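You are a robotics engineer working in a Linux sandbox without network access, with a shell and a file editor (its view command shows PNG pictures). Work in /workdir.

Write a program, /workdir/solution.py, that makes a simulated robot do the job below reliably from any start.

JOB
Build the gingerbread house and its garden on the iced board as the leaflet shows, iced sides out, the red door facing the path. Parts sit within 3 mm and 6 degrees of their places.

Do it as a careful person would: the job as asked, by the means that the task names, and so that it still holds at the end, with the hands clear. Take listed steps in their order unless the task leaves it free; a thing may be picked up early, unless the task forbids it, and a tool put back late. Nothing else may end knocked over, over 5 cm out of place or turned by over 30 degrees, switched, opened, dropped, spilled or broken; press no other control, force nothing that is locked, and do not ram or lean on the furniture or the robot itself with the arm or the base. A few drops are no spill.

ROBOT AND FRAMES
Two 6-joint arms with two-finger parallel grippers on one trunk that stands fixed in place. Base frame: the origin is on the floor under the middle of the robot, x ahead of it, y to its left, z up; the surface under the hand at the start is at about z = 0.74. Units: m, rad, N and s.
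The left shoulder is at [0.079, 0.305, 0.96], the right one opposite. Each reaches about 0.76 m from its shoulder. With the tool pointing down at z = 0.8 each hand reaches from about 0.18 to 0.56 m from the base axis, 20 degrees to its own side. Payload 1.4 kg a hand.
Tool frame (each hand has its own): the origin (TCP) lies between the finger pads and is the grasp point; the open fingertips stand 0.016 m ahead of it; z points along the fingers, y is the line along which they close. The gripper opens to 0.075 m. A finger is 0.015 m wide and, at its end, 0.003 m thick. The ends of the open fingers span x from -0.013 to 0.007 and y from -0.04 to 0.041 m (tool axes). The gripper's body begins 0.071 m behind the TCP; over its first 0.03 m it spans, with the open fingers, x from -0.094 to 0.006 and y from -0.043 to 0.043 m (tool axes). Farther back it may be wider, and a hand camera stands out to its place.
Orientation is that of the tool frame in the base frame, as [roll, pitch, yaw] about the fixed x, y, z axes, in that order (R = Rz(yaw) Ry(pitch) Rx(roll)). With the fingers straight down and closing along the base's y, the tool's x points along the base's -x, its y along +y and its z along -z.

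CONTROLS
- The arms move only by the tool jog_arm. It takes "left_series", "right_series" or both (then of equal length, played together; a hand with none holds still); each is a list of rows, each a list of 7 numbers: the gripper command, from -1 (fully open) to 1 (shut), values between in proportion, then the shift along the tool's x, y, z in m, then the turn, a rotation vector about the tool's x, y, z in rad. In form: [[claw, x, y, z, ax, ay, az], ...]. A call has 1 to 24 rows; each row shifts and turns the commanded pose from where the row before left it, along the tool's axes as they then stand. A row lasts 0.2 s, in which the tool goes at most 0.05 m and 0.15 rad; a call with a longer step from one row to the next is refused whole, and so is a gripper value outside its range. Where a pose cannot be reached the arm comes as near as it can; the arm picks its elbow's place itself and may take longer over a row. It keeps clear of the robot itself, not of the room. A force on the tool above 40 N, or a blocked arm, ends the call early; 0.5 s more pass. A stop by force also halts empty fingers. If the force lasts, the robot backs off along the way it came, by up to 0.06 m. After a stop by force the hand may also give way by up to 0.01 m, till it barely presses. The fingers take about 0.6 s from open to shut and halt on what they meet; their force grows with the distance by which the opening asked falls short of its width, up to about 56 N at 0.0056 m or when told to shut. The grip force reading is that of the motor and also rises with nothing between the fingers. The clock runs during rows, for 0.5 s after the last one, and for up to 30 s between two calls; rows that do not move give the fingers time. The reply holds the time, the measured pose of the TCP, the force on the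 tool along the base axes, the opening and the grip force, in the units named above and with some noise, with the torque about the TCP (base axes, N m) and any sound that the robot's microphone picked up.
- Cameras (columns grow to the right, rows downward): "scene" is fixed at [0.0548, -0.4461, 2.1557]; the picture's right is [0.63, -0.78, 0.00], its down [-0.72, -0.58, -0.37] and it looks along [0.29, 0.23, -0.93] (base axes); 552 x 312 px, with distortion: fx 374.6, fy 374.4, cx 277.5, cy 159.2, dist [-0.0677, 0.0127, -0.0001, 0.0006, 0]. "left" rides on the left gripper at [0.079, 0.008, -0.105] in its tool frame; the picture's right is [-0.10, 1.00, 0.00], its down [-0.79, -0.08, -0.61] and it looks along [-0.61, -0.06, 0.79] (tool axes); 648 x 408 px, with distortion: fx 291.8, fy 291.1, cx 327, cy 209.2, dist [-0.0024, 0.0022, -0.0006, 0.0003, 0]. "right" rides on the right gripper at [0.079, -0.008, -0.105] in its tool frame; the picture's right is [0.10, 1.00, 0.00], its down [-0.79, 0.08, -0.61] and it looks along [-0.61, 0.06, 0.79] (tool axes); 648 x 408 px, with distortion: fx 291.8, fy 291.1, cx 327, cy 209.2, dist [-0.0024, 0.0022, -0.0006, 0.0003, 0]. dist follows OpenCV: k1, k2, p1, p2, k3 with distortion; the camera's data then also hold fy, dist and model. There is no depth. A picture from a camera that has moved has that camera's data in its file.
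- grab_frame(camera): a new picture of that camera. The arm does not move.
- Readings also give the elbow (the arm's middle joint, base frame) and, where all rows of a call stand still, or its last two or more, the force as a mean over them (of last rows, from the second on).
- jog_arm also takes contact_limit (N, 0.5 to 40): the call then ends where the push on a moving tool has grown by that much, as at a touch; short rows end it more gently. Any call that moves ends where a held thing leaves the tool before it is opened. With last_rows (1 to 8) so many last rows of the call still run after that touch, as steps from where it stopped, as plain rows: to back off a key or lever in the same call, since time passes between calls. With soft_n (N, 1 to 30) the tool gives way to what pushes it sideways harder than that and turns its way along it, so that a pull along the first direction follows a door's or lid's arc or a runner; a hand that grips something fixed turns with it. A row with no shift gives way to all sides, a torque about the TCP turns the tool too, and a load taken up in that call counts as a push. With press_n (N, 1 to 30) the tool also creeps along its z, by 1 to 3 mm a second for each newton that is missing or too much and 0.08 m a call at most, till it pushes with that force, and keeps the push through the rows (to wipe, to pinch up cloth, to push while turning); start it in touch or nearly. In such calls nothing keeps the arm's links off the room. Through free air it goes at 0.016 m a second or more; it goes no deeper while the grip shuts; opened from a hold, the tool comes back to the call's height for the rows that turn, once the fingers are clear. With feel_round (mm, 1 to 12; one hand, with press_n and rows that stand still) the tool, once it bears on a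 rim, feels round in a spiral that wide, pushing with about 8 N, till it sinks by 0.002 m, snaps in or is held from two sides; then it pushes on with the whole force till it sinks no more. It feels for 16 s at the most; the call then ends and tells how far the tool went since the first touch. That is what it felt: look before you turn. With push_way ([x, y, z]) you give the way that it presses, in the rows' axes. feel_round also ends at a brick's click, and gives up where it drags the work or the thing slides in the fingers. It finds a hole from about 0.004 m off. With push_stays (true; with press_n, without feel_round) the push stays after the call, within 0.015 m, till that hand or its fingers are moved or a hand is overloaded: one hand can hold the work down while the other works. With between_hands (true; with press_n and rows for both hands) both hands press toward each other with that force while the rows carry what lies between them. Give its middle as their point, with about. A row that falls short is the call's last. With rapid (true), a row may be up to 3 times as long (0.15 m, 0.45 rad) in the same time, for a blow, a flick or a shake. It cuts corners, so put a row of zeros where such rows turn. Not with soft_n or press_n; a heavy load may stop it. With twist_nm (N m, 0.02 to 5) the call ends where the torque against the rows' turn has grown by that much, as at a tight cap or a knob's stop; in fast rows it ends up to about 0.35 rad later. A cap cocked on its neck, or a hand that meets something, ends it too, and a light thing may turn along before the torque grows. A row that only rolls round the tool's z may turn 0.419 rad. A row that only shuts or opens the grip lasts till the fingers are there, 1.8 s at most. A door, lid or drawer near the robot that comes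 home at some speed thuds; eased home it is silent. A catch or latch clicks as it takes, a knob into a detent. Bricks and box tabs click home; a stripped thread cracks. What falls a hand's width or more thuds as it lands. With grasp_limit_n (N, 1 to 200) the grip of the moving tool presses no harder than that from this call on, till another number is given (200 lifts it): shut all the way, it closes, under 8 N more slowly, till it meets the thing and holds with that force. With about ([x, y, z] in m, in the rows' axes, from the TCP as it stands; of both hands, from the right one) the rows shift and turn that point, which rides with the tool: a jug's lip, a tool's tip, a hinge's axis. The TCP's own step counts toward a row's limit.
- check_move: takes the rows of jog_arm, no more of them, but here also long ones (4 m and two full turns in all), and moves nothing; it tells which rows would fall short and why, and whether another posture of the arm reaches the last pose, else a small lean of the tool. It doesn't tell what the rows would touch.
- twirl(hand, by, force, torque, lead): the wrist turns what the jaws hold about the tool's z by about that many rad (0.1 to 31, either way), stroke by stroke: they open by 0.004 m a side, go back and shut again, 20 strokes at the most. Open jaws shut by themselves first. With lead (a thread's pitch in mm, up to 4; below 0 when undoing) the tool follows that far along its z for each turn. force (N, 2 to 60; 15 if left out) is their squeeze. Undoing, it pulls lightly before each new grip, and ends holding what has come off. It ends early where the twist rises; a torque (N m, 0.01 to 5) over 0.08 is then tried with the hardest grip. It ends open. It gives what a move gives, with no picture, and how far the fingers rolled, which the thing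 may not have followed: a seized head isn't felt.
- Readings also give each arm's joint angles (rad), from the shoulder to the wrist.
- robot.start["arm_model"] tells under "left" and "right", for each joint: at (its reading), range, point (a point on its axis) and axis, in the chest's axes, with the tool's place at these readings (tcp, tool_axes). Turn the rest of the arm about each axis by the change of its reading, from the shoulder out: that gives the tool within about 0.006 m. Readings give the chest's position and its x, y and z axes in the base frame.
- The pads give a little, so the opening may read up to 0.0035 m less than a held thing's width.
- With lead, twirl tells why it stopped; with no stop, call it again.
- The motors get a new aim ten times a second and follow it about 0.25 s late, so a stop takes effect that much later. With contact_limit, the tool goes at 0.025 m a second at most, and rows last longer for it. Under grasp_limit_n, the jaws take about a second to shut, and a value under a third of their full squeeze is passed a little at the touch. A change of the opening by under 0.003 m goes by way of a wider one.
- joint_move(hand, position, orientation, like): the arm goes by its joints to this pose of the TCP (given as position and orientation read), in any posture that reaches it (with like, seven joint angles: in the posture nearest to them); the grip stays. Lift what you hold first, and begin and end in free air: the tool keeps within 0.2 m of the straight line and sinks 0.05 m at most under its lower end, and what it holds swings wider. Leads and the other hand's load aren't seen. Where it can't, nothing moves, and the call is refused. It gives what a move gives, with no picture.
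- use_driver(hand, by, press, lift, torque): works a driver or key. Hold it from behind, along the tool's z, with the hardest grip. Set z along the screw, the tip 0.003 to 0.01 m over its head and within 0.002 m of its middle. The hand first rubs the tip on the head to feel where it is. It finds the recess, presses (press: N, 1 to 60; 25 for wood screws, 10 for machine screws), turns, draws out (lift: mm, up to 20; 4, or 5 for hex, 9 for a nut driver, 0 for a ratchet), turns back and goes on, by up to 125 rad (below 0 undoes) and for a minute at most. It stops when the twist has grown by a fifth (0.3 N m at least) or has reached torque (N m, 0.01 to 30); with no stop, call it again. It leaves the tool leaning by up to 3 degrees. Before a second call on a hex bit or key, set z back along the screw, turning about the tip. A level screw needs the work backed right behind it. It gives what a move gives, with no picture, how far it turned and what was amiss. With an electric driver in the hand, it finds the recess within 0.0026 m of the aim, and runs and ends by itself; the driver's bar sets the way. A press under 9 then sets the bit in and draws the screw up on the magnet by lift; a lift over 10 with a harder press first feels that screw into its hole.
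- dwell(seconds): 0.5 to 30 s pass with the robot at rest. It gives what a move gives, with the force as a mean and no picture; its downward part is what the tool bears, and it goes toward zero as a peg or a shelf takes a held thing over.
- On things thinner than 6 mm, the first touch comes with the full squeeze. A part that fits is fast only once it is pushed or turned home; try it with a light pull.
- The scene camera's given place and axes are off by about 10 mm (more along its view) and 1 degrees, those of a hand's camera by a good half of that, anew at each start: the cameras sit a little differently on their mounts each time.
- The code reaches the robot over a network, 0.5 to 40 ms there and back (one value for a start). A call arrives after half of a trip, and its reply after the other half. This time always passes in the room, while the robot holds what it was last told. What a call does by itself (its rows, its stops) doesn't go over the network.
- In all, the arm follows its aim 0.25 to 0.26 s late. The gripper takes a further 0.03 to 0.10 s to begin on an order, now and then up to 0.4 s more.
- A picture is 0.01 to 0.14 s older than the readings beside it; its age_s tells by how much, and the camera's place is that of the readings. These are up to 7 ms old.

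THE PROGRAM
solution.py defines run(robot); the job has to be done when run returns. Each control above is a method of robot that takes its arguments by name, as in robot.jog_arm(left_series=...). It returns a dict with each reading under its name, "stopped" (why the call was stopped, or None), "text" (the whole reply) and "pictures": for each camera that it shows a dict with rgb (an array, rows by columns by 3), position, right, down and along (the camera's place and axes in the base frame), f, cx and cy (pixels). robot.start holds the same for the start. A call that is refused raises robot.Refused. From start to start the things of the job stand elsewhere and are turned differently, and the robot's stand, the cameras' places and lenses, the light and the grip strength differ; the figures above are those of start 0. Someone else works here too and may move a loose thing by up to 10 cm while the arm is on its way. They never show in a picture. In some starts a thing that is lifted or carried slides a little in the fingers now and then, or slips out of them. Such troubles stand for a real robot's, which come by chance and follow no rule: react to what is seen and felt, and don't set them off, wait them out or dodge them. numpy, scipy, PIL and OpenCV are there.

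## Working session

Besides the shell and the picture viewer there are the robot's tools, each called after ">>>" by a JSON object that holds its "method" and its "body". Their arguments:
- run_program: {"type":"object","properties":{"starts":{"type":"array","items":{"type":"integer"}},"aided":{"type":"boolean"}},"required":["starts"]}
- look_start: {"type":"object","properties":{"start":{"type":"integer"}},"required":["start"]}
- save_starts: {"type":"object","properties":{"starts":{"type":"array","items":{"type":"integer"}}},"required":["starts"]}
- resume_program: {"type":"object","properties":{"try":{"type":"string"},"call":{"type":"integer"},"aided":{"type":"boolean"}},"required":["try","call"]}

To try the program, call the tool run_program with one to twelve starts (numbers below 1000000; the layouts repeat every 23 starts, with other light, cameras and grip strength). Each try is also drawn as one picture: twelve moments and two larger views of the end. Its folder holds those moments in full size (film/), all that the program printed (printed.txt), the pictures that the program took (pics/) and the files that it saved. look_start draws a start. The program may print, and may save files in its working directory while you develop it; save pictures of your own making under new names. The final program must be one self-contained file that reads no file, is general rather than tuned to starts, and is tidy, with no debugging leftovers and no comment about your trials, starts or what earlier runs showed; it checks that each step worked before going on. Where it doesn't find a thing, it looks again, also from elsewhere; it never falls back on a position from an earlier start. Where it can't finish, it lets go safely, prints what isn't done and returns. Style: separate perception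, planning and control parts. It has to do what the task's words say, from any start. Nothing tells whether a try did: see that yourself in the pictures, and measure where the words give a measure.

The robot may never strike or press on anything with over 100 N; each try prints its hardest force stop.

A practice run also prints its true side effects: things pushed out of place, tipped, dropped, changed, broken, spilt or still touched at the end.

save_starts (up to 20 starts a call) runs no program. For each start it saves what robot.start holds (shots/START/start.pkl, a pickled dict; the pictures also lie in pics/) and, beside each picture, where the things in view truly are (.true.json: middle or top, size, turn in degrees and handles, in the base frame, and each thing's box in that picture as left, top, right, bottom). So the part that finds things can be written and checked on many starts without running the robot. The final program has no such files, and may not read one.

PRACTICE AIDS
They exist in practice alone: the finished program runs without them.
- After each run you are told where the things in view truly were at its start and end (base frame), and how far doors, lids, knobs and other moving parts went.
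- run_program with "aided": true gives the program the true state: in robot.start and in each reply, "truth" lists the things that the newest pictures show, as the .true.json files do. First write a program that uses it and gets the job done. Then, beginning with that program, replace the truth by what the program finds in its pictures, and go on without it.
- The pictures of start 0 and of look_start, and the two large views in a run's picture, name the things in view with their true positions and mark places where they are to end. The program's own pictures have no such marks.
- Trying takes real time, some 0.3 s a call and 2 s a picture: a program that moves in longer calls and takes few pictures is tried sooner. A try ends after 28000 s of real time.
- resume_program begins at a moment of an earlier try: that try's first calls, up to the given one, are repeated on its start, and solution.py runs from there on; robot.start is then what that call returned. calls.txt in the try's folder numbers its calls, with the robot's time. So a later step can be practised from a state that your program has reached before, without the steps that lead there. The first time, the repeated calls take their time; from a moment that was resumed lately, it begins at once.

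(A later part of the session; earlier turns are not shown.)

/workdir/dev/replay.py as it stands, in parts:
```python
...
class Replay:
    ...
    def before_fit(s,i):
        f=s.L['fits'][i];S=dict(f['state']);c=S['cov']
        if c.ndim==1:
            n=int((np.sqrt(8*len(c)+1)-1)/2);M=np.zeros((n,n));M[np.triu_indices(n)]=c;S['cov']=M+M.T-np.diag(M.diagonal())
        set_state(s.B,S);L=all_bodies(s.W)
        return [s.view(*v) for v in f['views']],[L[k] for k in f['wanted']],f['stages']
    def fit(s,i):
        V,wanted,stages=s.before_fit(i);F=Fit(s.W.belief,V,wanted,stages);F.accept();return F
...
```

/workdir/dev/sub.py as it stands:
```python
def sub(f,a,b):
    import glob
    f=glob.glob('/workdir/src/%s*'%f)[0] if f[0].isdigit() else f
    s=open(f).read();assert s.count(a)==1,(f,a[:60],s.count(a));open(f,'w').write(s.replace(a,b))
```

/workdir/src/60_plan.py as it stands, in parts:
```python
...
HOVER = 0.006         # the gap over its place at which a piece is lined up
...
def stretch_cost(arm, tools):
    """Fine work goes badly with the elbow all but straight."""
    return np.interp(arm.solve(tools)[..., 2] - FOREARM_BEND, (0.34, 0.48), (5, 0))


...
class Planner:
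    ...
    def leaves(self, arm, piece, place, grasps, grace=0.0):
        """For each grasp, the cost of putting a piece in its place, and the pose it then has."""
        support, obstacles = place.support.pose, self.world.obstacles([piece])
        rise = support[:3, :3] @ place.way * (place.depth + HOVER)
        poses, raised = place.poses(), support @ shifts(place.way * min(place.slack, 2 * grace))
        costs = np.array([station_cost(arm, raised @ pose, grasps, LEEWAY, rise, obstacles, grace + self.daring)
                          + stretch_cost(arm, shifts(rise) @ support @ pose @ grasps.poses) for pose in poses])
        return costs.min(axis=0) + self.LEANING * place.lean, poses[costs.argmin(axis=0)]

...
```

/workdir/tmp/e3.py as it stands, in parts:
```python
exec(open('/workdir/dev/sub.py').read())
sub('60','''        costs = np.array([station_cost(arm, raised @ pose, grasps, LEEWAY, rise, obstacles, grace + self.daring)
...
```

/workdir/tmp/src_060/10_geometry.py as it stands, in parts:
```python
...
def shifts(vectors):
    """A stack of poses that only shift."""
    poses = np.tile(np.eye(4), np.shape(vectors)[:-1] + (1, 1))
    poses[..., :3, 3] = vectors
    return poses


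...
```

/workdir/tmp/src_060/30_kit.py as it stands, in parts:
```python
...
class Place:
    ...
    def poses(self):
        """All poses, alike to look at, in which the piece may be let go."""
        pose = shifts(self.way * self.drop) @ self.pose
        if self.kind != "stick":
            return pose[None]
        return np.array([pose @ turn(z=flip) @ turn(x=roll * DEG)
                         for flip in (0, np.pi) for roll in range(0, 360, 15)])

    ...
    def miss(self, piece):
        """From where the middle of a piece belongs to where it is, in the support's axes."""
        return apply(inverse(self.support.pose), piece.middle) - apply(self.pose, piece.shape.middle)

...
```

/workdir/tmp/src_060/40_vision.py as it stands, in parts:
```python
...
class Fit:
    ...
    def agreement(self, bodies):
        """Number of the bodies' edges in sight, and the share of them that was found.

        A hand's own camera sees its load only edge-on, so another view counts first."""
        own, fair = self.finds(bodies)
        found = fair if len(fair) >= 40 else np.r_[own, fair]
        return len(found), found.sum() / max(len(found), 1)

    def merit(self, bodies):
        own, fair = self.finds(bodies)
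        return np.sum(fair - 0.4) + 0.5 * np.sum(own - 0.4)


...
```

View /workdir/tmp/a.png

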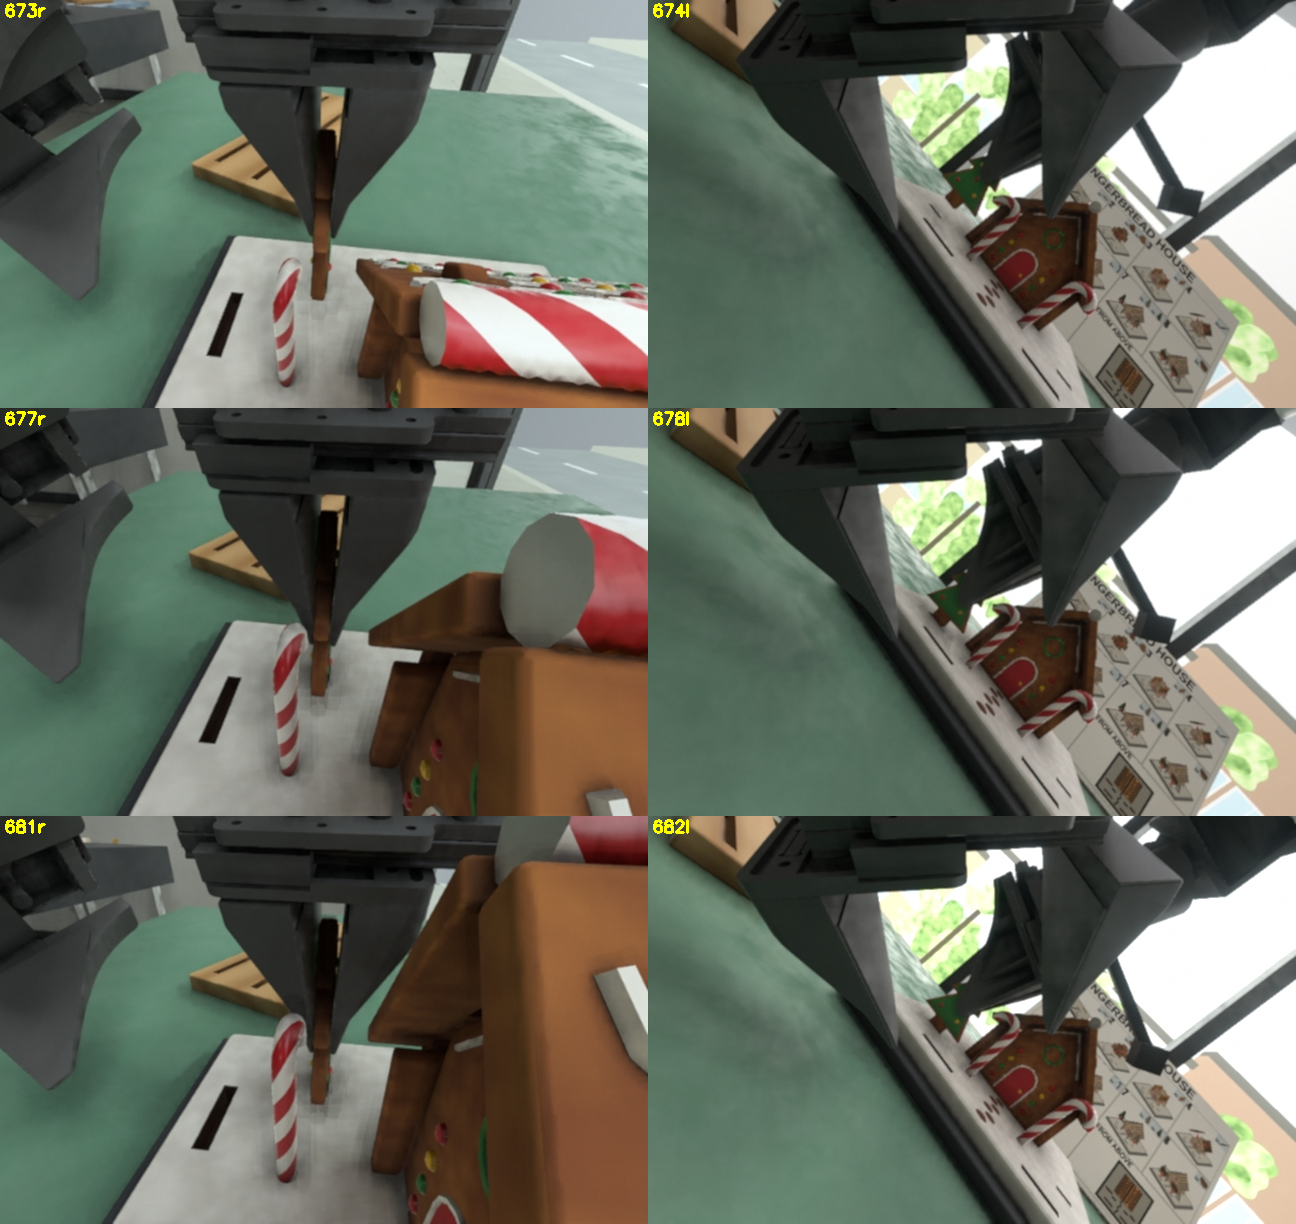

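```bash
cd /workdir && cat > tmp/e4.py <<'E'
exec(open('/workdir/dev/sub.py').read())
sub('60','''                          + stretch_cost(arm, shifts(rise) @ support @ pose @ grasps.poses) for pose in poses])
''','''                          + stretch_cost(arm, lined_up @ pose @ grasps.poses) for pose in poses])
''')
sub('60','''        poses, raised = place.poses(), support @ shifts(place.way * min(place.slack, 2 * grace))
''','''        poses, raised = place.poses(), support @ shifts(place.way * min(place.slack, 2 * grace))
        lined_up = support @ shifts(place.way * (place.mouth + HOVER))
''')
sub('60','(0.34, 0.48), (5, 0))','(0.33, 0.47), (7, 0))')
E
python3 tmp/e4.py;(timeout 560 python3 tmp/w4.py 060_start12{5,6,7,8,9} 060_start13{0,1,2,3,4,5,6} > tmp/w4a.txt 2>&1 &  timeout 560 python3 tmp/w4.py 058_start11{3,4,5,6,7,8,9} 058_start12{0,1,2,3,4} > tmp/w4b.txt 2>&1; wait); cat tmp/w4a.txt tmp/w4b.txt | cut -c1-250
```

```text
start126 left tree old 2.4 r(7,52 z-5+0-9) lean0  | +6.8 | new 3.9 r(4,70 z-7+0-7) lean0 
start129 front gable old 4.3 l(-22,64 z+5+0-9) lean0  | +3.8 | new 5.4 l(-10,79 z+3+0-10) r(34,51 z-9+0-5) lean0 
start131 left tree old 2.8 r(5,46 z-3+0-10) lean0  | +5.3 | new 8.1 r(5,46 z-3+0-10) lean0 
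start132 front gable old 2.1 l(1,88 z+9+0-5) lean0  | +5.7 | new 2.6 l(-15,89 z+9+0-5) lean0 
start134 back gable old 18.0 l(31,36 z-5+0-9) r(-25,54 z+9+0-5) lean12  | +0.2 | new 18.0 l(22,64 z-5+0-9) r(-32,58 z+9+0-5) lean12 
start119 back gable old 15.0 r(34,51 z-9+0-5) l(-25,54 z+9+0-5) r(28,15 z+0+0+10) l(22,67 z-10+0-3) lean0  | +0.4 | new 15.0 r(34,51 z-9+0-5) l(-25,54 z+9+0-5) r(28,15 z+0+0+10) l(30,69 z-10+0-3) lean0 
start122 ridge old 2.6 r(11,12 z+7+0-7) lean0  | +0.5 | new 3.0 r(-4,14 z+7+0-7) lean0 
start123 back gable old 1.6 l(31,36 z-5+0-9) lean0  | +2.6 | new 4.2 l(31,36 z-5+0-9) lean0 
```

```bash
cd /workdir && cat > tmp/w5.py <<'E'
exec(open('/workdir/dev/replay.py').read())
R=Replay('060_start131');B=R.B;W=R.W
place=W.places[3]
for i,f in enumerate(R.L['fits']):
    if f['views'][0][0]>785:
        R.before_fit(i);p=place.piece;m0=place.miss(p)*1e3;F=R.fit(i);print(i,f['views'],len(f['wanted']),m0,place.miss(p)*1e3,F.agreement([p]),F.merit([p]))
E
python3 tmp/w5.py
```

```text
264 [(786, 'right'), (787, 'left')] 14 [-0.054  0.354  0.048] [-0.086  0.343  0.091] (195, np.float64(0.48205128205128206)) 16.000000000000004
265 [(790, 'right'), (791, 'left')] 14 [-0.086  0.343  0.091] [-0.001  0.423  0.095] (122, np.float64(0.5819672131147541)) 22.200000000000003
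266 [(790, 'right'), (791, 'left')] 1 [ 0. -0.  0.] [ 0.113  0.117 -0.226] (133, np.float64(0.6015037593984962)) 26.799999999999997
267 [(790, 'right'), (791, 'left')] 1 [-0.017  2.199  0.346] [0.044 2.36  0.289] (81, np.float64(0.41975308641975306)) 1.6
268 [(790, 'right'), (791, 'left')] 1 [-0.009  1.32   0.154] [-0.082 -0.561  0.039] (99, np.float64(0.6060606060606061)) 20.400000000000006
269 [(790, 'right'), (791, 'left')] 1 [ 0.007 -0.473  0.171] [-0.046  0.188  0.41 ] (110, np.float64(0.6)) 22.00000000000001
270 [(790, 'right'), (791, 'left')] 1 [ 0.014 -1.347  0.38 ] [-0.713 -0.602 -0.992] (128, np.float64(0.671875)) 34.8
271 [(790, 'right'), (791, 'left')] 1 [ -0.016   6.747 -16.173] [ -0.126   4.398 -16.659] (91, np.float64(0.6483516483516484)) 22.6
272 [(790, 'right'), (791, 'left')] 1 [-0.026  4.748 -5.897] [-0.21   2.229 -6.907] (124, np.float64(0.7661290322580645)) 45.4
273 [(790, 'right'), (791, 'left')] 1 [ -0.104   9.848 -13.428] [  0.195   7.464 -13.129] (62, np.float64(0.5)) 6.1999999999999975
274 [(790, 'right'), (791, 'left')] 1 [-0.026  4.748 -5.897] [-0.21   2.229 -6.907] (124, np.float64(0.7661290322580645)) 45.4
275 [(790, 'right'), (791, 'left')] 1 [-0.21   2.229 -6.907] [-0.213  2.23  -6.914] (0, np.float64(0.0)) 0.0
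276 [(790, 'right'), (791, 'left')] 1 [-0.21   2.229 -6.907] [-0.21   2.231 -6.912] (0, np.float64(0.0)) 0.0
277 [(790, 'right'), (791, 'left')] 1 [-0.21   2.229 -6.907] [-0.21   2.228 -6.903] (0, np.float64(0.0)) 0.0
278 [(790, 'right'), (791, 'left')] 1 [-0.21   2.229 -6.907] [-0.21   2.233 -6.901] (0, np.float64(0.0)) 0.0
279 [(790, 'right'), (791, 'left')] 1 [-0.21   2.229 -6.907] [-0.211  2.232 -6.906] (0, np.float64(0.0)) 0.0
280 [(790, 'right'), (791, 'left')] 1 [-0.21   2.229 -6.907] [-0.21   2.229 -6.907] (0, np.float64(0.0)) 0.0
281 [(790, 'right'), (791, 'left')] 1 [-0.21   2.229 -6.907] [-0.21   2.229 -6.907] (0, np.float64(0.0)) 0.0
282 [(790, 'right'), (791, 'left')] 1 [-0.21   2.229 -6.907] [-0.21   2.229 -6.907] (0, np.float64(0.0)) 0.0
283 [(795, 'left')] 14 [-0.21   2.229 -6.907] [-0.27   2.481 -6.958] (28, np.float64(0.6428571428571429)) 6.799999999999997
284 [(799, 'right')] 14 [-0.27   2.481 -6.958] [ 0.16   3.135 -7.671] (8, np.float64(0.625)) 1.7999999999999998
285 [(802, 'left')] 14 [ 0.16   3.135 -7.671] [-0.14   3.555 -8.365] (27, np.float64(0.7037037037037037)) 8.199999999999998
286 [(805, 'right')] 14 [-0.14   3.555 -8.365] [ 0.152  3.977 -8.569] (9, np.float64(0.3333333333333333)) -0.6000000000000002
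287 [(805, 'right')] 1 [ 0.152  3.977 -8.569] [ 0.133  3.956 -8.555] (0, np.float64(0.0)) 0.0
288 [(805, 'right')] 1 [ 0.152  3.977 -8.569] [ 0.155  3.978 -8.571] (0, np.float64(0.0)) 0.0
289 [(805, 'right')] 1 [ 0.152  3.977 -8.569] [ 0.156  3.973 -8.569] (0, np.float64(0.0)) 0.0
290 [(805, 'right')] 1 [ 0.152  3.977 -8.569] [ 0.138  3.963 -8.563] (0, np.float64(0.0)) 0.0
291 [(805, 'right')] 1 [ 0.152  3.977 -8.569] [ 0.153  3.98  -8.569] (0, np.float64(0.0)) 0.0
292 [(805, 'right')] 1 [ 0.152  3.977 -8.569] [ 0.153  3.975 -8.569] (0, np.float64(0.0)) 0.0
293 [(805, 'right')] 1 [ 0.152  3.977 -8.569] [ 0.156  3.982 -8.571] (0, np.float64(0.0)) 0.0
294 [(805, 'right')] 1 [ 0.152  3.977 -8.569] [ 0.157  3.982 -8.572] (0, np.float64(0.0)) 0.0
```

```bash
cd /workdir; ls; ls src dev | head -80; wc -l src/*.py; diff -r src tmp/src_060
```

```text
dev
pics
runs
shots
solution.py
src
src_040
start0
tmp
dev:
D.json
base.py
bot.py
build.py
calls.py
eng.py
err.py
ex1.py
ex2.py
ex3.py
ex4.py
fit.py
grip.py
hooks.py
joints.py
kit0.py
kit1.py
layouts.py
lib.py
mont.py
moves.py
path.py
pic.py
plot.py
replay.py
sub.py
truth.py
view.py
x1.py
x10.py
x11.py
x2.py
x3.py
x4.py
x5.py
x6.py
x7.py
x8.py
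x9.py

src:
10_geometry.py
20_shape.py
30_kit.py
40_vision.py
50_arm.py
55_world.py
60_plan.py
62_paths.py
70_motion.py
80_task.py
   158 src/10_geometry.py
   221 src/20_shape.py
   369 src/30_kit.py
   620 src/40_vision.py
   205 src/50_arm.py
   297 src/55_world.py
   391 src/60_plan.py
   164 src/62_paths.py
   163 src/70_motion.py
   619 src/80_task.py
  3207 total
diff -r src/60_plan.py tmp/src_060/60_plan.py
174,178d173
< def stretch_cost(arm, tools):
<     """Fine work goes badly with the elbow all but straight."""
<     return np.interp(arm.solve(tools)[..., 2] - FOREARM_BEND, (0.33, 0.47), (7, 0))
< 
< 
249d243
<         lined_up = support @ shifts(place.way * (place.mouth + HOVER))
251c245
<                           + stretch_cost(arm, lined_up @ pose @ grasps.poses) for pose in poses])
---
>                           for pose in poses])
diff -r src/80_task.py tmp/src_060/80_task.py
523,525d522
<         self.attempts[route.piece] += 1
<         if self.held() and self.attempts[route.piece] > 4:  # the steps may be going round in circles
<             self.planner.shun(route.piece, grasp)
```

```bash
cd /workdir; cat src/55_world.py
```

```text
# ============================================================================
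# The world: what is believed to be where, and how pictures correct it
# ============================================================================

FACING = turn(z=-90 * DEG)
FURNITURE = Boxes(np.array([shift(0.6, 0, TABLE_Z - 0.2), shift(0.0, 0, 0.775), shift(0, 0, 1.3)]),
                  np.array([(0.7, 1.2, 0.2), (0.15, 0.42, 0.11), (0.06, 0.06, 0.5)]))
ON_TABLE = np.array([0.05, 0.05, 0.0007, 0.002, 0.002, 0.12])
SEATED = np.array([0.0007, 0.0004, 0.0006, 0.012, 0.006, 0.008])
TIPPED = np.array([0.0003, 0.0003, 0, 0.04, 0, 0])
IN_HAND = np.array([0.002, 0.0008, 0.002, 0.025, 0.04, 0.025])    # in the tool's axes
CREEP = np.array([0.0006, 0.00015, 0.0006, 0.005, 0.02, 0.005])
SLIDE = np.array([0.009, 0.0005, 0.009, 0.02, 0.25, 0.02])
SWIVELS = shift(z=0.006) @ turns(1, np.array([-0.3, -0.15, 0.15, 0.3])) @ shift(z=-0.006)  # round the pads
ROLLS = {"stick": np.array([0, 0, 0, 0.4, 0, 0]), "cane": np.array([0, 0, 0, 0, 0, 0.12])}
STRAY = np.array([0.005, 0.005, 0.005, 0.1, 0.1, 0.1])
TURNINGS = nudges(np.c_[np.zeros((700, 3)), Rotation.random(700, random_state=1).as_rotvec()])
YAWS = turns(2, np.arange(0, 360, 10) * DEG)
UNSEEN = Boxes(shift(0.55, 0, 0.78)[None], np.array([(0.3, 0.75, 0.1)]))  # where things not yet found may be


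class World:
    def __init__(self, start):
        self.belief = Belief()
        self.arms = [Arm(name, start, self.belief) for name in SIDES]
        self.overhead = Body("scene camera", local=read_camera(start["pictures"]["scene"]))
        self.belief.doubt(self.overhead, (0.008, 0.008, 0.015, 0.015, 0.015, 0.015))
        self.board = Body("board", board_shape(), local=shift(0.5, 0, BOARD_Z) @ FACING)
        self.leaflet = Body("leaflet", leaflet_shape(),
                            local=shift(0.7, 0, TABLE_Z) @ FACING @ turn(x=-27 * DEG))
        self.racks = [Body(name, rack_shape(name), local=shift(0.5, 0, RACK_Z) @ FACING) for name in RACKS]
        self.pieces = [Body(kind, SHAPES[kind], rack, seat)
                       for rack in self.racks for kind, seat in RACKS[rack.name]]
        self.homes = {piece: Place(piece.parent, piece.name, piece.name, piece.local) for piece in self.pieces}
        self.stands = {}  # where each piece was last taken from
        self.strays = set()  # the pieces that are neither in a place nor in a hand
        self.places = leaflet_steps(self.board)
        self.unknown = [self.board, self.leaflet] + self.racks
        for piece in self.pieces:
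            self.belief.doubt(piece, SEATED)

    def other(self, arm):
        return self.arms[arm is self.arms[0]]

    def on(self, support):
        """A thing and the pieces that it carries."""
        return [support] + [piece for piece in self.pieces if piece.parent is support]

    def things(self):
        return [body for body in [self.board, self.leaflet] + self.racks + self.pieces
                if not any(body.rides_on(missing) for missing in self.unknown)]

    def limbs(self):
        return [body for arm in self.arms for body in arm.bodies()]

    def bodies(self):
        return self.things() + self.limbs()

    def obstacles(self, without=()):
        """All that stands on the table."""
        held = [arm.held for arm in self.arms]
        boxes = [body.boxes() for body in self.things() if body not in held and body not in without]
        return Boxes.join([FURNITURE] + boxes + [UNSEEN] * any(
            body in self.unknown for body in [self.board] + self.racks))

    def around(self, arm):
        return Boxes.join([self.obstacles(), self.other(arm).boxes()])

    def bedded(self, shape, poses, least=-np.inf):
        """The poses lifted, by no less than least, to where a piece rests on the table, the board or a rack."""
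        points = patches(shape)[0][::3] @ poses[:, :3, :3].transpose(0, 2, 1) + poses[:, None, :3, 3]
        ground, tops = Boxes.join([body.boxes() for body in [self.board] + self.racks]), TABLE_Z
        for pose, half in zip(ground.poses, ground.halves):
            if half[0] > 0.05:
                over = (np.abs((points - pose[:3, 3]) @ pose[:3, :2]) < half[:2]).all(axis=2)
                tops = np.maximum(tops, over * (pose[2, 3] + half[2]))
        return shifts(np.outer(np.maximum((tops - points[..., 2]).max(axis=1), least), (0, 0, 1))) @ poses

    def jostle(self, piece, sigma, pivot=None):
        """A piece has been handled: it is known only this well, and a round one may have rolled."""
        self.belief.doubt(piece, sigma, pivot)
        self.belief.loosen(piece, ROLLS.get(piece.name, np.zeros(6)))

    def rattle(self, piece):
        """A piece may have tipped or rolled as far as its slot lets it."""
        self.belief.loosen(piece, ROLLS.get(piece.name, TIPPED))

    def sway(self, angle=0.012):
        """The house has been touched: its gables may have tipped in their slots, taking the rest along."""
        steps = {}
        for place in self.places:
            if place.piece is not None and place.kind in HOUSE:
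                height, foot, pose = HOUSE[place.kind], shifts(place.pose[:3, 3] - (0, 0, 0.005)), place.piece.local
                move = shift(y=angle * height) if height else foot @ turn(x=-angle) @ inverse(foot)
                steps[place.piece] = offset(pose, move @ pose)
        if steps:
            self.belief.loosen_together(steps)

    def swayed(self, place):
        """By how much the gables have tipped away from the robot, where a wall or a roof is to meet them."""
        if place.kind not in ("wall", "roof") or place.support is not self.board:
            return 0.0
        spot = (0, 0, HOUSE[place.kind])
        return sum((apply(gable.piece.local, spot) - apply(gable.pose, spot))[1]
                   for gable in self.places if "gable" in gable.kind and gable.piece) / 2

    def claim(self, piece):
        """Note the place that a piece has been found in, or else what it has come to rest on."""
        self.strays.add(piece)
        for support in self.racks + [self.board]:
            if piece.boxes().gap(support.boxes()) < 0.004:
                piece.attach(support)
        for place in self.places + [self.homes[piece]]:
            if place.piece in (None, piece) and place.bears(piece):
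                self.strays.discard(piece)
                place.piece = piece
                piece.attach(place.support)
            elif place.piece is piece:
                place.piece = None

    def lose(self, piece):
        piece.attach(None)
        if piece not in self.unknown:
            self.unknown.append(piece)
        for place in self.places:
            if place.piece is piece:
                place.piece = None


class Eyes:
    """Takes pictures and fits the world to them."""

    def __init__(self, robot, world):
        self.robot, self.world, self.belief = robot, world, world.belief

    def view(self, arm=None):
        name = arm.name if arm else "scene"
        picture = self.robot.grab_frame(camera=name)["pictures"][name]
        if arm:
            arm.take_picture(picture)
        return View(picture, arm.camera if arm else self.world.overhead, self.world.bodies())

    def kept(self, view):
        """The view in a form that stays good when the arms move on."""
        return view.but(camera=Body("", parent=Body(""), local=view.camera.pose),
                        limbs=[Body(body.name, body.shape, local=body.pose) for body in self.world.limbs()])

    def renewed(self, views):
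        return [view.but(bodies=self.world.things() + (view.limbs or self.world.limbs())) for view in views]

    def fit(self, views, wanted, stages):
        return Fit(self.belief, self.renewed(views), wanted, stages)

    def match(self, views, wanted, judged, stages, share=0.5, edges=25):
        """Fit the wanted bodies; adopt the result if the judged ones agree with the views."""
        fit = self.fit(views, wanted, stages)
        count, found = fit.agreement(judged)
        if count >= edges and found >= share:
            fit.accept()
            return True
        return False

    def surprises(self, views, piece, closely=False):
        return [Surprise(view, piece, closely) for view in self.renewed(views)]

    def choose(self, views, piece, others, guesses, sigma, pivot, beat, share):
        """Adopt the best of the fits that start from these poses of a piece, if it is good."""
        home, covariance, merits = piece.local, self.belief.covariance.copy(), []

        def suppose(pose):
            piece.put(pose)
            self.world.jostle(piece, sigma, pivot)

        for pose in guesses:
            suppose(pose)
            merits.append(self.fit(views, [piece] + others, NORMAL).merit([piece]))
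        if max(merits) > beat:
            suppose(guesses[np.argmax(merits)])
            if self.match(views, [piece] + others, [piece], NORMAL, share):
                return True
        piece.local, self.belief.covariance = home, covariance
        return False

    def has_slid(self, views, piece, others, plain, pivot, likely=(), possible=()):
        """Look for a piece elsewhere in its plane, and adopt a pose that does clearly better than the plain fit."""
        def vary(pose, draws):
            return pivot @ nudges(draws * SLIDE / 4) @ inverse(pivot) @ pose

        slid = np.array([*vary(piece.pose, 4 * np.random.default_rng(0).standard_normal((2000, 6))), *possible])
        guesses = [*likely, *(pivot @ SWIVELS @ inverse(pivot) @ piece.pose),
                   *hunt(self.surprises(views, piece), piece.shape, slid, vary)]
        beat = max(plain.merit([piece]), 0) + 0.12 * plain.agreement([piece])[0] + 8
        return self.choose(views, piece, others, guesses, IN_HAND, pivot, beat, 0.65)

    def track(self, views, piece, others, stages, possible=()):
        """Measure a held piece, which may have slid, along with other bodies; tell whether it was made out."""
        tool = piece.parent.pose
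        self.belief.loosen(piece, CREEP, tool)
        plain = self.fit(views, [piece] + others, stages)
        count, found = plain.agreement([piece])
        doubtful = found < (0.78 if stages is NORMAL else 0.68)
        if doubtful and self.has_slid(views, piece, others, plain, tool, (), possible if found < 0.5 else ()):
            return True
        if found > 0.45 or others and plain.agreement(others)[1] > 0.6:
            plain.accept()
        return count >= 25 and found >= 0.5

    def review(self, views):
        """Measure all that is built; returns how well each piece in sight agrees with the views."""
        built = self.world.on(self.world.board)
        self.world.sway(0.02)
        for piece in built[1:]:
            self.belief.loosen(piece, SEATED)
        fit = self.fit(views, built, NORMAL)
        count, found = fit.agreement(built[:1])
        if count < 80 or found < 0.5:
            return {}
        fit.accept()
        agreements = {piece: fit.agreement([piece]) for piece in built[1:]}
        shares = {piece: found for piece, (count, found) in agreements.items() if count >= 50}
        for place in self.world.places:
            piece = place.piece
            if shares.get(piece, 1) < 0.75 and self.has_slid(
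                    views, piece, [], fit, piece.pose @ shifts(piece.shape.middle), place.likely_poses()):
                shares[piece] = 0.75
        return shares

    def calibrate(self, arm, view):
        """Where the hand's camera sits, from the fingers that it sees."""
        given = arm.camera.local
        for x, y in itertools.product((0, -0.009, 0.009), repeat=2):
            arm.camera.local = given @ shift(x, y)
            if self.match([view], arm.fingers, arm.fingers, ROUGH, 0.62):
                return True
        arm.camera.local = given
        return False

    def find(self, view, body, share=0.45):
        """Search the table for the board, the leaflet or a rack."""
        world, home = self.world, body.local
        if body not in world.unknown:
            world.unknown.append(body)
        members = world.on(body)
        body.local = frame(home[:3, 3], rot((0, 0, -np.pi / 2 - heading(home))) @ home[:3, :3])
        ground = Ground(view.but(bodies=world.bodies()), 0.005)
        radius = 0.36 if body is world.leaflet else 0.22
        world.unknown.remove(body)
        for likeness, pose in ground.candidates(body, members, radius, np.arange(-60, 61, 7.5) * DEG):
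            body.local = pose
            self.belief.doubt(body, (0.05, 0.05, 0.02, 0.05, 0.1, 0.1) if body is world.leaflet else ON_TABLE)
            if likeness > 0.4 and self.match([view], members, members, ROUGH, share, 80):
                return True
        body.local = home
        world.unknown.append(body)
        return False

    def landings(self, surprises, shape, blob, eye):
        """The likeliest poses of a fallen piece that hides this point from the eye: lying, standing or on others."""
        rng, back, middle = np.random.default_rng(0), eye - blob, shifts(shape.middle)
        rolls = np.arange(0, 360, 30) if shape is SHAPES["stick"] else np.array([-90, 90])
        flat, upright = ((YAWS[:, None] @ turns(0, angles * DEG)).reshape(-1, 4, 4)
                         for angles in (rolls, np.array([-60, -30, 0, 30, 60])))
        for turnings, rise in ((flat, 0.0), (upright, 0.0), (TURNINGS, 0.0), (TURNINGS, 0.05)):
            def rested(poses):
                return self.world.bedded(shape, poses, -np.inf if rise == 0 else 0.0)

            def vary(pose, draws):
                return rested(pose @ middle @ nudges(1.5 * STRAY * draws) @ inverse(middle))

            size = (4000 // len(turnings), len(turnings))
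            middles = blob + rng.normal(0, (0.01, 0.01, 0), size + (3,)) + rng.uniform(0, (0, 0, rise), size + (3,))
            poses = rested((shifts(middles) @ turnings @ inverse(middle)).reshape(-1, 4, 4))
            heights = (poses @ middle)[:, 2, 3] - blob[2]
            poses = rested(shifts(np.outer(heights, back / back[2] * (1, 1, 0))) @ poses)
            yield from hunt(surprises, shape, poses, vary, 2)

    def find_stray(self, views, piece, spot):
        """Search the views for a piece that lies, leans or stands somewhere near a spot."""
        world, surprises, home = self.world, self.surprises(views, piece, True), self.world.homes[piece]
        guesses = [piece.pose, home.support.pose @ home.pose, world.stands.get(piece, piece.pose)] + [
            pose for place in world.places if place.kind == piece.name and place.piece is None
            for pose in place.likely_poses()]
        sights = []
        for view, surprise in zip(views, surprises):
            sights += [(blob, view.camera.pose[:3, 3]) for blob in surprise.blobs(piece.shape, spot)
                       if all(norm(blob - other) > 0.02 for other, _ in sights)]
        for blob, eye in sights[:3]:
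            guesses += self.landings(surprises, piece.shape, blob, eye)
        world.unknown.remove(piece)
        if self.choose(views, piece, [], guesses, STRAY / 2, None, 25, 0.6):
            world.jostle(piece, STRAY / 2)
            world.claim(piece)
            return True
        world.unknown.append(piece)
        return False
```

```bash
cd /workdir; cat src/80_task.py | sed -n 1,330p
```

```text
# ============================================================================
# The task
# ============================================================================

PADS = np.array([(0, 0, 0.012), (0.007, 0, -0.02), (-0.03, 0, -0.02)])
NUDGED = np.array([0.002, 0.002, 0, 0, 0, 0.01])
SHOVED = np.array([0.012, 0.012, 0, 0, 0, 0.12])
TABLE_SPOTS = [np.array((x, y, TABLE_Z)) for x in (0.32, 0.55) for y in (-0.48, -0.24, 0, 0.24, 0.48)]
HOOK = np.array([0.02, 0, 0.052])
SHIFTED = 0.008  # a thing that is found this far off calls for a new plan
SETBACK = 2.5    # and so does a step that turns out this much costlier
PROBES = [0.0004 * np.sqrt(max(k - 2, 0)) * np.array([np.cos(2.4 * k), np.sin(2.4 * k)]) for k in range(18)]


class Seating:
    """How a held piece stands to the pose in which it is to be let go; in the axes of the support."""

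    def __init__(self, arm, place, pose):
        self.arm, self.piece, self.place, self.pose = arm, arm.held, place, pose
        self.planned = pose @ inverse(arm.held.local)
        self.cameras = [arm]

    def tool(self, height, aside=0.0):
        """The tool pose for this height along the way in; a round piece keeps the roll it has."""
        roll = offset(self.pose, self.planned @ self.piece.local)[3] if self.piece.name == "stick" else 0.0
        return (self.place.support.pose @ shifts(self.place.way * height + aside)
                @ self.pose @ turn(x=roll) @ inverse(self.piece.local))

    def misses(self):
        joints = JOINTS[self.piece.name]
        return apply(inverse(self.place.support.pose) @ self.piece.pose, joints) - apply(self.pose, joints)

    def height(self):
        return (self.misses() @ self.place.way).mean()

    def sideways(self):
        return self.misses().mean(axis=0) - self.place.way * self.height()

    def is_centred(self):
        """Whether the piece is true in those ways that its place does not see to."""
        if self.piece.name == "cane":
            return abs(offset(self.place.support.pose @ self.pose, self.piece.pose)[5]) < 2 * DEG
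        return not self.place.loose or norm(self.sideways()) < 0.001

    def is_tipped(self):
        """Whether a fence has one end of its tenon in the slot and the other on the rim."""
        heights = self.misses() @ self.place.way
        return self.piece.name == "fence" and heights.min() < 0.006 and np.ptp(heights) > 0.004


class Builder:
    def __init__(self, robot):
        self.start = robot.start
        self.world = World(robot.start)
        self.eyes = Eyes(robot, self.world)
        self.planner = Planner(self.world)
        self.drives = {}
        for arm in self.world.arms:
            self.drives[arm] = Drive(robot, self.world, arm, self.drives)
        self.poor_posts = []
        self.doubts = 0  # how often in a row the piece in the hand was not made out
        self.attempts = collections.Counter()
        self.origins = {rack: np.eye(4) for rack in self.world.racks}  # where it stood, in its own frame

    # Getting about

    def go(self, arm, *postures):
        """Take the arm to the first of these postures that it has a way to; the other one makes way if it must."""
        world, other = self.world, self.world.other(arm)
        in_the_way = arm.boxes(postures[0]).gap(other.boxes(), 0.07) < 0.07 and not other.held
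        path = None if in_the_way else find_path(world, arm, postures[0])
        if path is None:
            self.drives[other].travel(find_path(world, other, REST) or [])
            paths = (find_path(world, arm, posture, gap) for gap in (0.003, 0.001) for posture in postures)
            path = next(filter(None, paths), None)
        if path is None:
            raise Stuck("no free way for the %s arm" % arm.name)
        self.drives[arm].travel(path)

    def tour(self, spot, distance, arms=None):
        """Yield one view of a spot after another, each from somewhere else."""
        world = self.world
        for arm in arms or sorted(world.arms, key=lambda arm: -arm.side * spot[1]):
            for posture in overviews(world, arm, spot, distance) if arm.held is None else ():
                with contextlib.suppress(Stuck):
                    self.go(arm, posture)
                    if arm.opening < 0.06:
                        self.drives[arm].jaws(FULL_OPENING)
                    yield self.eyes.view(arm)

    # Finding things

    def survey(self):
        """Find the board, the racks and the leaflet, and learn how the arms err."""
        world, eyes = self.world, self.eyes
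        overhead = View(self.start["pictures"]["scene"], world.overhead, [])
        for body in [world.board] + world.racks + [world.leaflet]:
            eyes.find(overhead, body)
        for arm in world.arms:
            for view in itertools.chain([arm.sight], self.tour(np.array((0.35, 0.3 * arm.side, TABLE_Z)), 0.3, [arm])):
                if eyes.calibrate(arm, view):
                    break
        for arm in world.arms[::-1]:
            self.locate(world.board, [arm])
            for rack in world.racks:
                if rack in world.unknown or rack.pose[1, 3] * arm.side > 0:
                    self.locate(rack)
            self.go(arm, REST)
        if world.leaflet in world.unknown:
            eyes.find(eyes.view(), world.leaflet)

    def locate(self, body, arms=None):
        """Measure the board or a rack with a hand's camera; if it is not there, search for it."""
        world, eyes, members = self.world, self.eyes, self.world.on(body)
        if body not in world.unknown:
            for view in itertools.islice(self.tour(body.middle, 0.3, arms), 2):
                if eyes.match([view], members, members, ROUGH, 0.6, 80) or eyes.find(view, body):
                    return
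        for arm in world.arms:
            self.go(arm, REST)
        spots = [(0.5, y, TABLE_Z) for y in (0, 0.33, -0.33)]
        if eyes.find(eyes.view(), body):
            spots.insert(0, body.middle)
        for spot in spots:
            for view in itertools.islice(self.tour(np.array(spot), 0.33), 2):
                if eyes.find(view, body):
                    return
        raise Stuck("the %s is nowhere to be seen" % body.name)

    def relocate(self, rack):
        """Measure a rack that has been moved."""
        self.world.belief.loosen(rack, SHOVED)
        for piece in self.world.on(rack)[1:]:
            self.world.rattle(piece)
        self.locate(rack)

    def search(self, piece):
        """Find a piece that has fallen or been moved."""
        world, eyes = self.world, self.eyes
        below = np.r_[piece.middle[:2], TABLE_Z]
        for spot in [below] + sorted(TABLE_SPOTS, key=lambda spot: norm(spot - below))[:5]:
            earlier = []
            for view in itertools.islice(self.tour(spot, 0.26), 4 if spot is below else 2):
                standing_ = [body for body in world.things() if body is not world.leaflet]
                eyes.match([view], standing_, standing_, NORMAL)
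                eyes.review([view])
                if earlier and eyes.find_stray([view] + earlier[:2], piece, spot):
                    return self.inspect()
                earlier.insert(0, eyes.kept(view))
        raise Stuck("the %s is nowhere to be seen" % piece.name)

    def sees(self, arm, body, stages, share=0.42):
        """Measure a thing that is to be handled, along with what it stands on and what else stands there."""
        world, support = self.world, body.parent or body
        members = world.on(support)
        if support in world.racks:
            world.belief.loosen(support, NUDGED)
        return self.eyes.match([self.eyes.view(arm)], members, members, stages, share)

    def watch(self, arm, others, tools):
        """Post the free hand where it sees the arm's piece at the last of these tool poses."""
        world, piece, watcher = self.world, arm.held, self.world.other(arm)
        keep_out = Boxes.join([arm.boxes()] + [arm.boxes(arm.solve(tool)) for tool in tools])
        spots = np.array([*JOINTS[piece.name]] + [HOOK] * (piece.name == "cane"))
        with arm.supposed(arm.solve(tools[-1])):
            postures = viewpoint(world, watcher, piece, others, spots, keep_out,
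                                 0.1 * sharpness(world, arm, piece, others), self.poor_posts)
        for posture in postures[:8]:
            path = find_path(world, watcher, posture)
            if path is not None:
                self.drives[watcher].travel(path)
                if watcher.opening < 0.06:
                    self.drives[watcher].jaws(FULL_OPENING)
                return [arm, watcher]
        return [arm]

    def track(self, piece, cameras, others, stages, possible=()):
        return self.eyes.track([self.eyes.view(arm) for arm in cameras], piece, others, stages, possible)

    def confirm(self, piece, cameras, others):
        """Make sure how a piece sits in the fingers after it was carried, however far it may have slid."""
        holds = np.linalg.inv(self.planner.grasps[piece.name].poses)
        possible = piece.parent.pose @ holds[holds[:, 1, :3] @ piece.local[1, :3] > 0.9]
        self.doubts = 0 if self.track(piece, cameras, others, NORMAL, possible) else self.doubts + 1
        if self.doubts:
            raise Stuck("the %s cannot be made out in the fingers" % piece.name)

    # Taking and passing

    def close_in(self, arm, body, grasp, look):
        """From the stand-off, bring the open fingers round a thing."""
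        drive, limit = self.drives[arm], 0.0028 if body.name == "stick" else 0.004
        if not look(NORMAL):
            raise Stuck("the %s hand does not see the %s" % (arm.name, body.name))
        drive.settle(body.pose @ grasp.poses @ shift(z=-STAND_OFF), PADS, 0.002, 2)
        drive.glide(body.pose @ grasp.poses @ shift(z=-0.003))
        if not look(FINE) or drive.settle(body.pose @ grasp.poses, PADS, 0.0012, 6) > limit:
            drive.draw_back()
            raise Stuck("the %s hand does not get round the %s" % (arm.name, body.name))

    def reach_for(self, arm, body, grasp):
        """Bring the open fingers round a thing where it stands; returns False if it is found to have moved."""
        world, drive, support = self.world, self.drives[arm], body.parent or body
        planned = body.pose @ grasp.poses
        self.go(arm, look_out(world, arm, planned @ shift(z=-STAND_OFF), support))
        drive.prepare(grasp.openings)
        if body in world.pieces:
            world.rattle(body)
        if not self.sees(arm, body, NORMAL, 0.58) and support in world.racks:
            self.relocate(support)
            drive.prepare(grasp.openings)
        if misfit(planned, body.pose @ grasp.poses, PADS) > SHIFTED:
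            return False
        self.go(arm, arm.solve(body.pose @ grasp.poses @ shift(z=-STAND_OFF)))
        self.close_in(arm, body, grasp, lambda stages: self.sees(arm, body, stages))
        return True

    def grip(self, arm, piece, grasp):
        """Close the fingers, which centres the piece between them."""
        drive = self.drives[arm]
        if not drive.pinch(grasp.widths, piece.name in CANDY):
            drive.jaws(grasp.openings)
            self.world.jostle(piece, IN_HAND, arm.tool.pose)
            drive.draw_back()
            raise Stuck("the %s hand missed the %s" % (arm.name, piece.name))
        aside = offset(grasp.poses, inverse(piece.pose) @ arm.tool.pose) * (1, 0, 1, 0, 1, 0)
        piece.parent, piece.local = arm.tool, inverse(grasp.poses @ nudge(aside))
        arm.held, arm.width = piece, float(grasp.widths)
        self.world.jostle(piece, IN_HAND, arm.tool.pose)

    def let_go(self, arm):
        drive, arm.held = self.drives[arm], None
        drive.jaws(opening_to_leave(self.world, arm))
        drive.draw_back()

    def set_down(self, arm):
        """Leave a piece on the table, for want of a better place."""
        self.go(arm, *resting_spots(self.world, arm), arm.joints)
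        piece, self.doubts = arm.held, 0
        piece.attach(None)
        try:
            self.let_go(arm)
        finally:
            self.world.lose(piece)

    def take(self, arm, piece, grasp):
        """Draw a piece out of where it stands; if it sticks, leave it there for another try."""
        world, drive, way_out = self.world, self.drives[arm], self.planner.way_out(piece)
        if not self.reach_for(arm, piece, grasp):
            return
        support, world.stands[piece], gripped = piece.parent, piece.pose, arm.tool.pose
        self.grip(arm, piece, grasp)
        if drive.push(shifts(way_out * 0.015 / norm(way_out)) @ gripped, 0.007) < 0.7:
            drive.glide(gripped, pace=0.004, free=False)
            piece.attach(support)
            piece.put(world.stands[piece])
            self.let_go(arm)
            raise Stuck("the %s sticks" % piece.name)
        lifted = shifts(way_out) @ gripped
        drive.glide(lifted, pace=0.006, free=False)
        drive.settle(lifted, PADS, 0.006, 2)
        world.strays.discard(piece)

    def hand_over(self, giver, grasp):
        piece, taker = giver.held, self.world.other(giver)
        fingers = taker.fingers + giver.fingers
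        postures = next(filter(None, (self.planner.meeting(giver, grasp, askew) for askew in range(6))), None)
        if not postures:
            raise Stuck("the hands cannot meet")
        self.go(giver, postures[0])
        planned = present_grasp(giver)
        self.confirm(piece, self.watch(giver, giver.fingers, [giver.tool.pose])[-1:], fingers)

        def still_fits():
            return (self.planner.passing_cost(giver, present_grasp(giver), grasp)
                    < self.planner.passing_cost(giver, planned, grasp) + SETBACK)

        def look(stages):
            return (self.track(piece, [taker, giver], fingers, stages) or stages is FINE) and still_fits()

        if not still_fits():
            return
        self.drives[taker].prepare(grasp.openings)
        self.go(taker, taker.solve(piece.pose @ grasp.poses @ shift(z=-STAND_OFF - 0.01)))
        self.close_in(taker, piece, grasp, look)
        self.grip(taker, piece, grasp)
        self.let_go(giver)

    # Sliding the racks

    def shove(self, rack, goal):
        """Slide a rack over the table with open fingers, and note where it belongs."""
        world, (cost, arm, hold) = self.world, self.planner.shove(rack, goal)
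        self.attempts[rack] += 1
        if not np.isfinite(cost):
            raise Stuck("no way to slide the %s" % rack.name)
        move = offset(rack.pose, goal)
        if not self.reach_for(arm, rack, hold):
            return
        drive, start = self.drives[arm], rack.pose
        touch = until_touch(start @ hold.poses, arm.opening, np.sign(move[1]) * start[:3, 1],
                            Boxes.join([body.boxes() for body in world.on(rack)]))
        drive.glide(touch, pace=0.004)
        rack.move(move * drive.push(start @ nudge(move) @ inverse(start) @ touch, 0.012))
        drive.glide(rack.pose @ hold.poses, pace=0.004, free=False)
        drive.draw_back()
        self.relocate(rack)
        self.origins[rack] = inverse(rack.pose) @ start @ self.origins[rack]

    def draw_near(self, pieces):
        """Draw a rack nearer if none of these pieces is within easy reach; tell whether it was tried."""
        rack = pieces[0].parent
        if rack in self.world.racks and self.attempts[rack] < 3 and min(map(self.planner.reach_cost, pieces)) > 1.5:
            goal = self.planner.nearer_pose(rack)
            if goal is not None:
                self.shove(rack, goal)
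                return True
        return False

    def displaced(self, rack):
        move = offset(np.eye(4), self.origins[rack])
        return norm(move[:3]) > 0.025 or norm(move[3:]) > 15 * DEG

    # Putting in place

    def post_watch(self, seating, *heights):
        tools = [seating.tool(0) @ shift(z=-STAND_OFF)] + [seating.tool(height) for height in heights]
        seating.cameras = self.watch(seating.arm, self.world.on(seating.place.support), tools)
```

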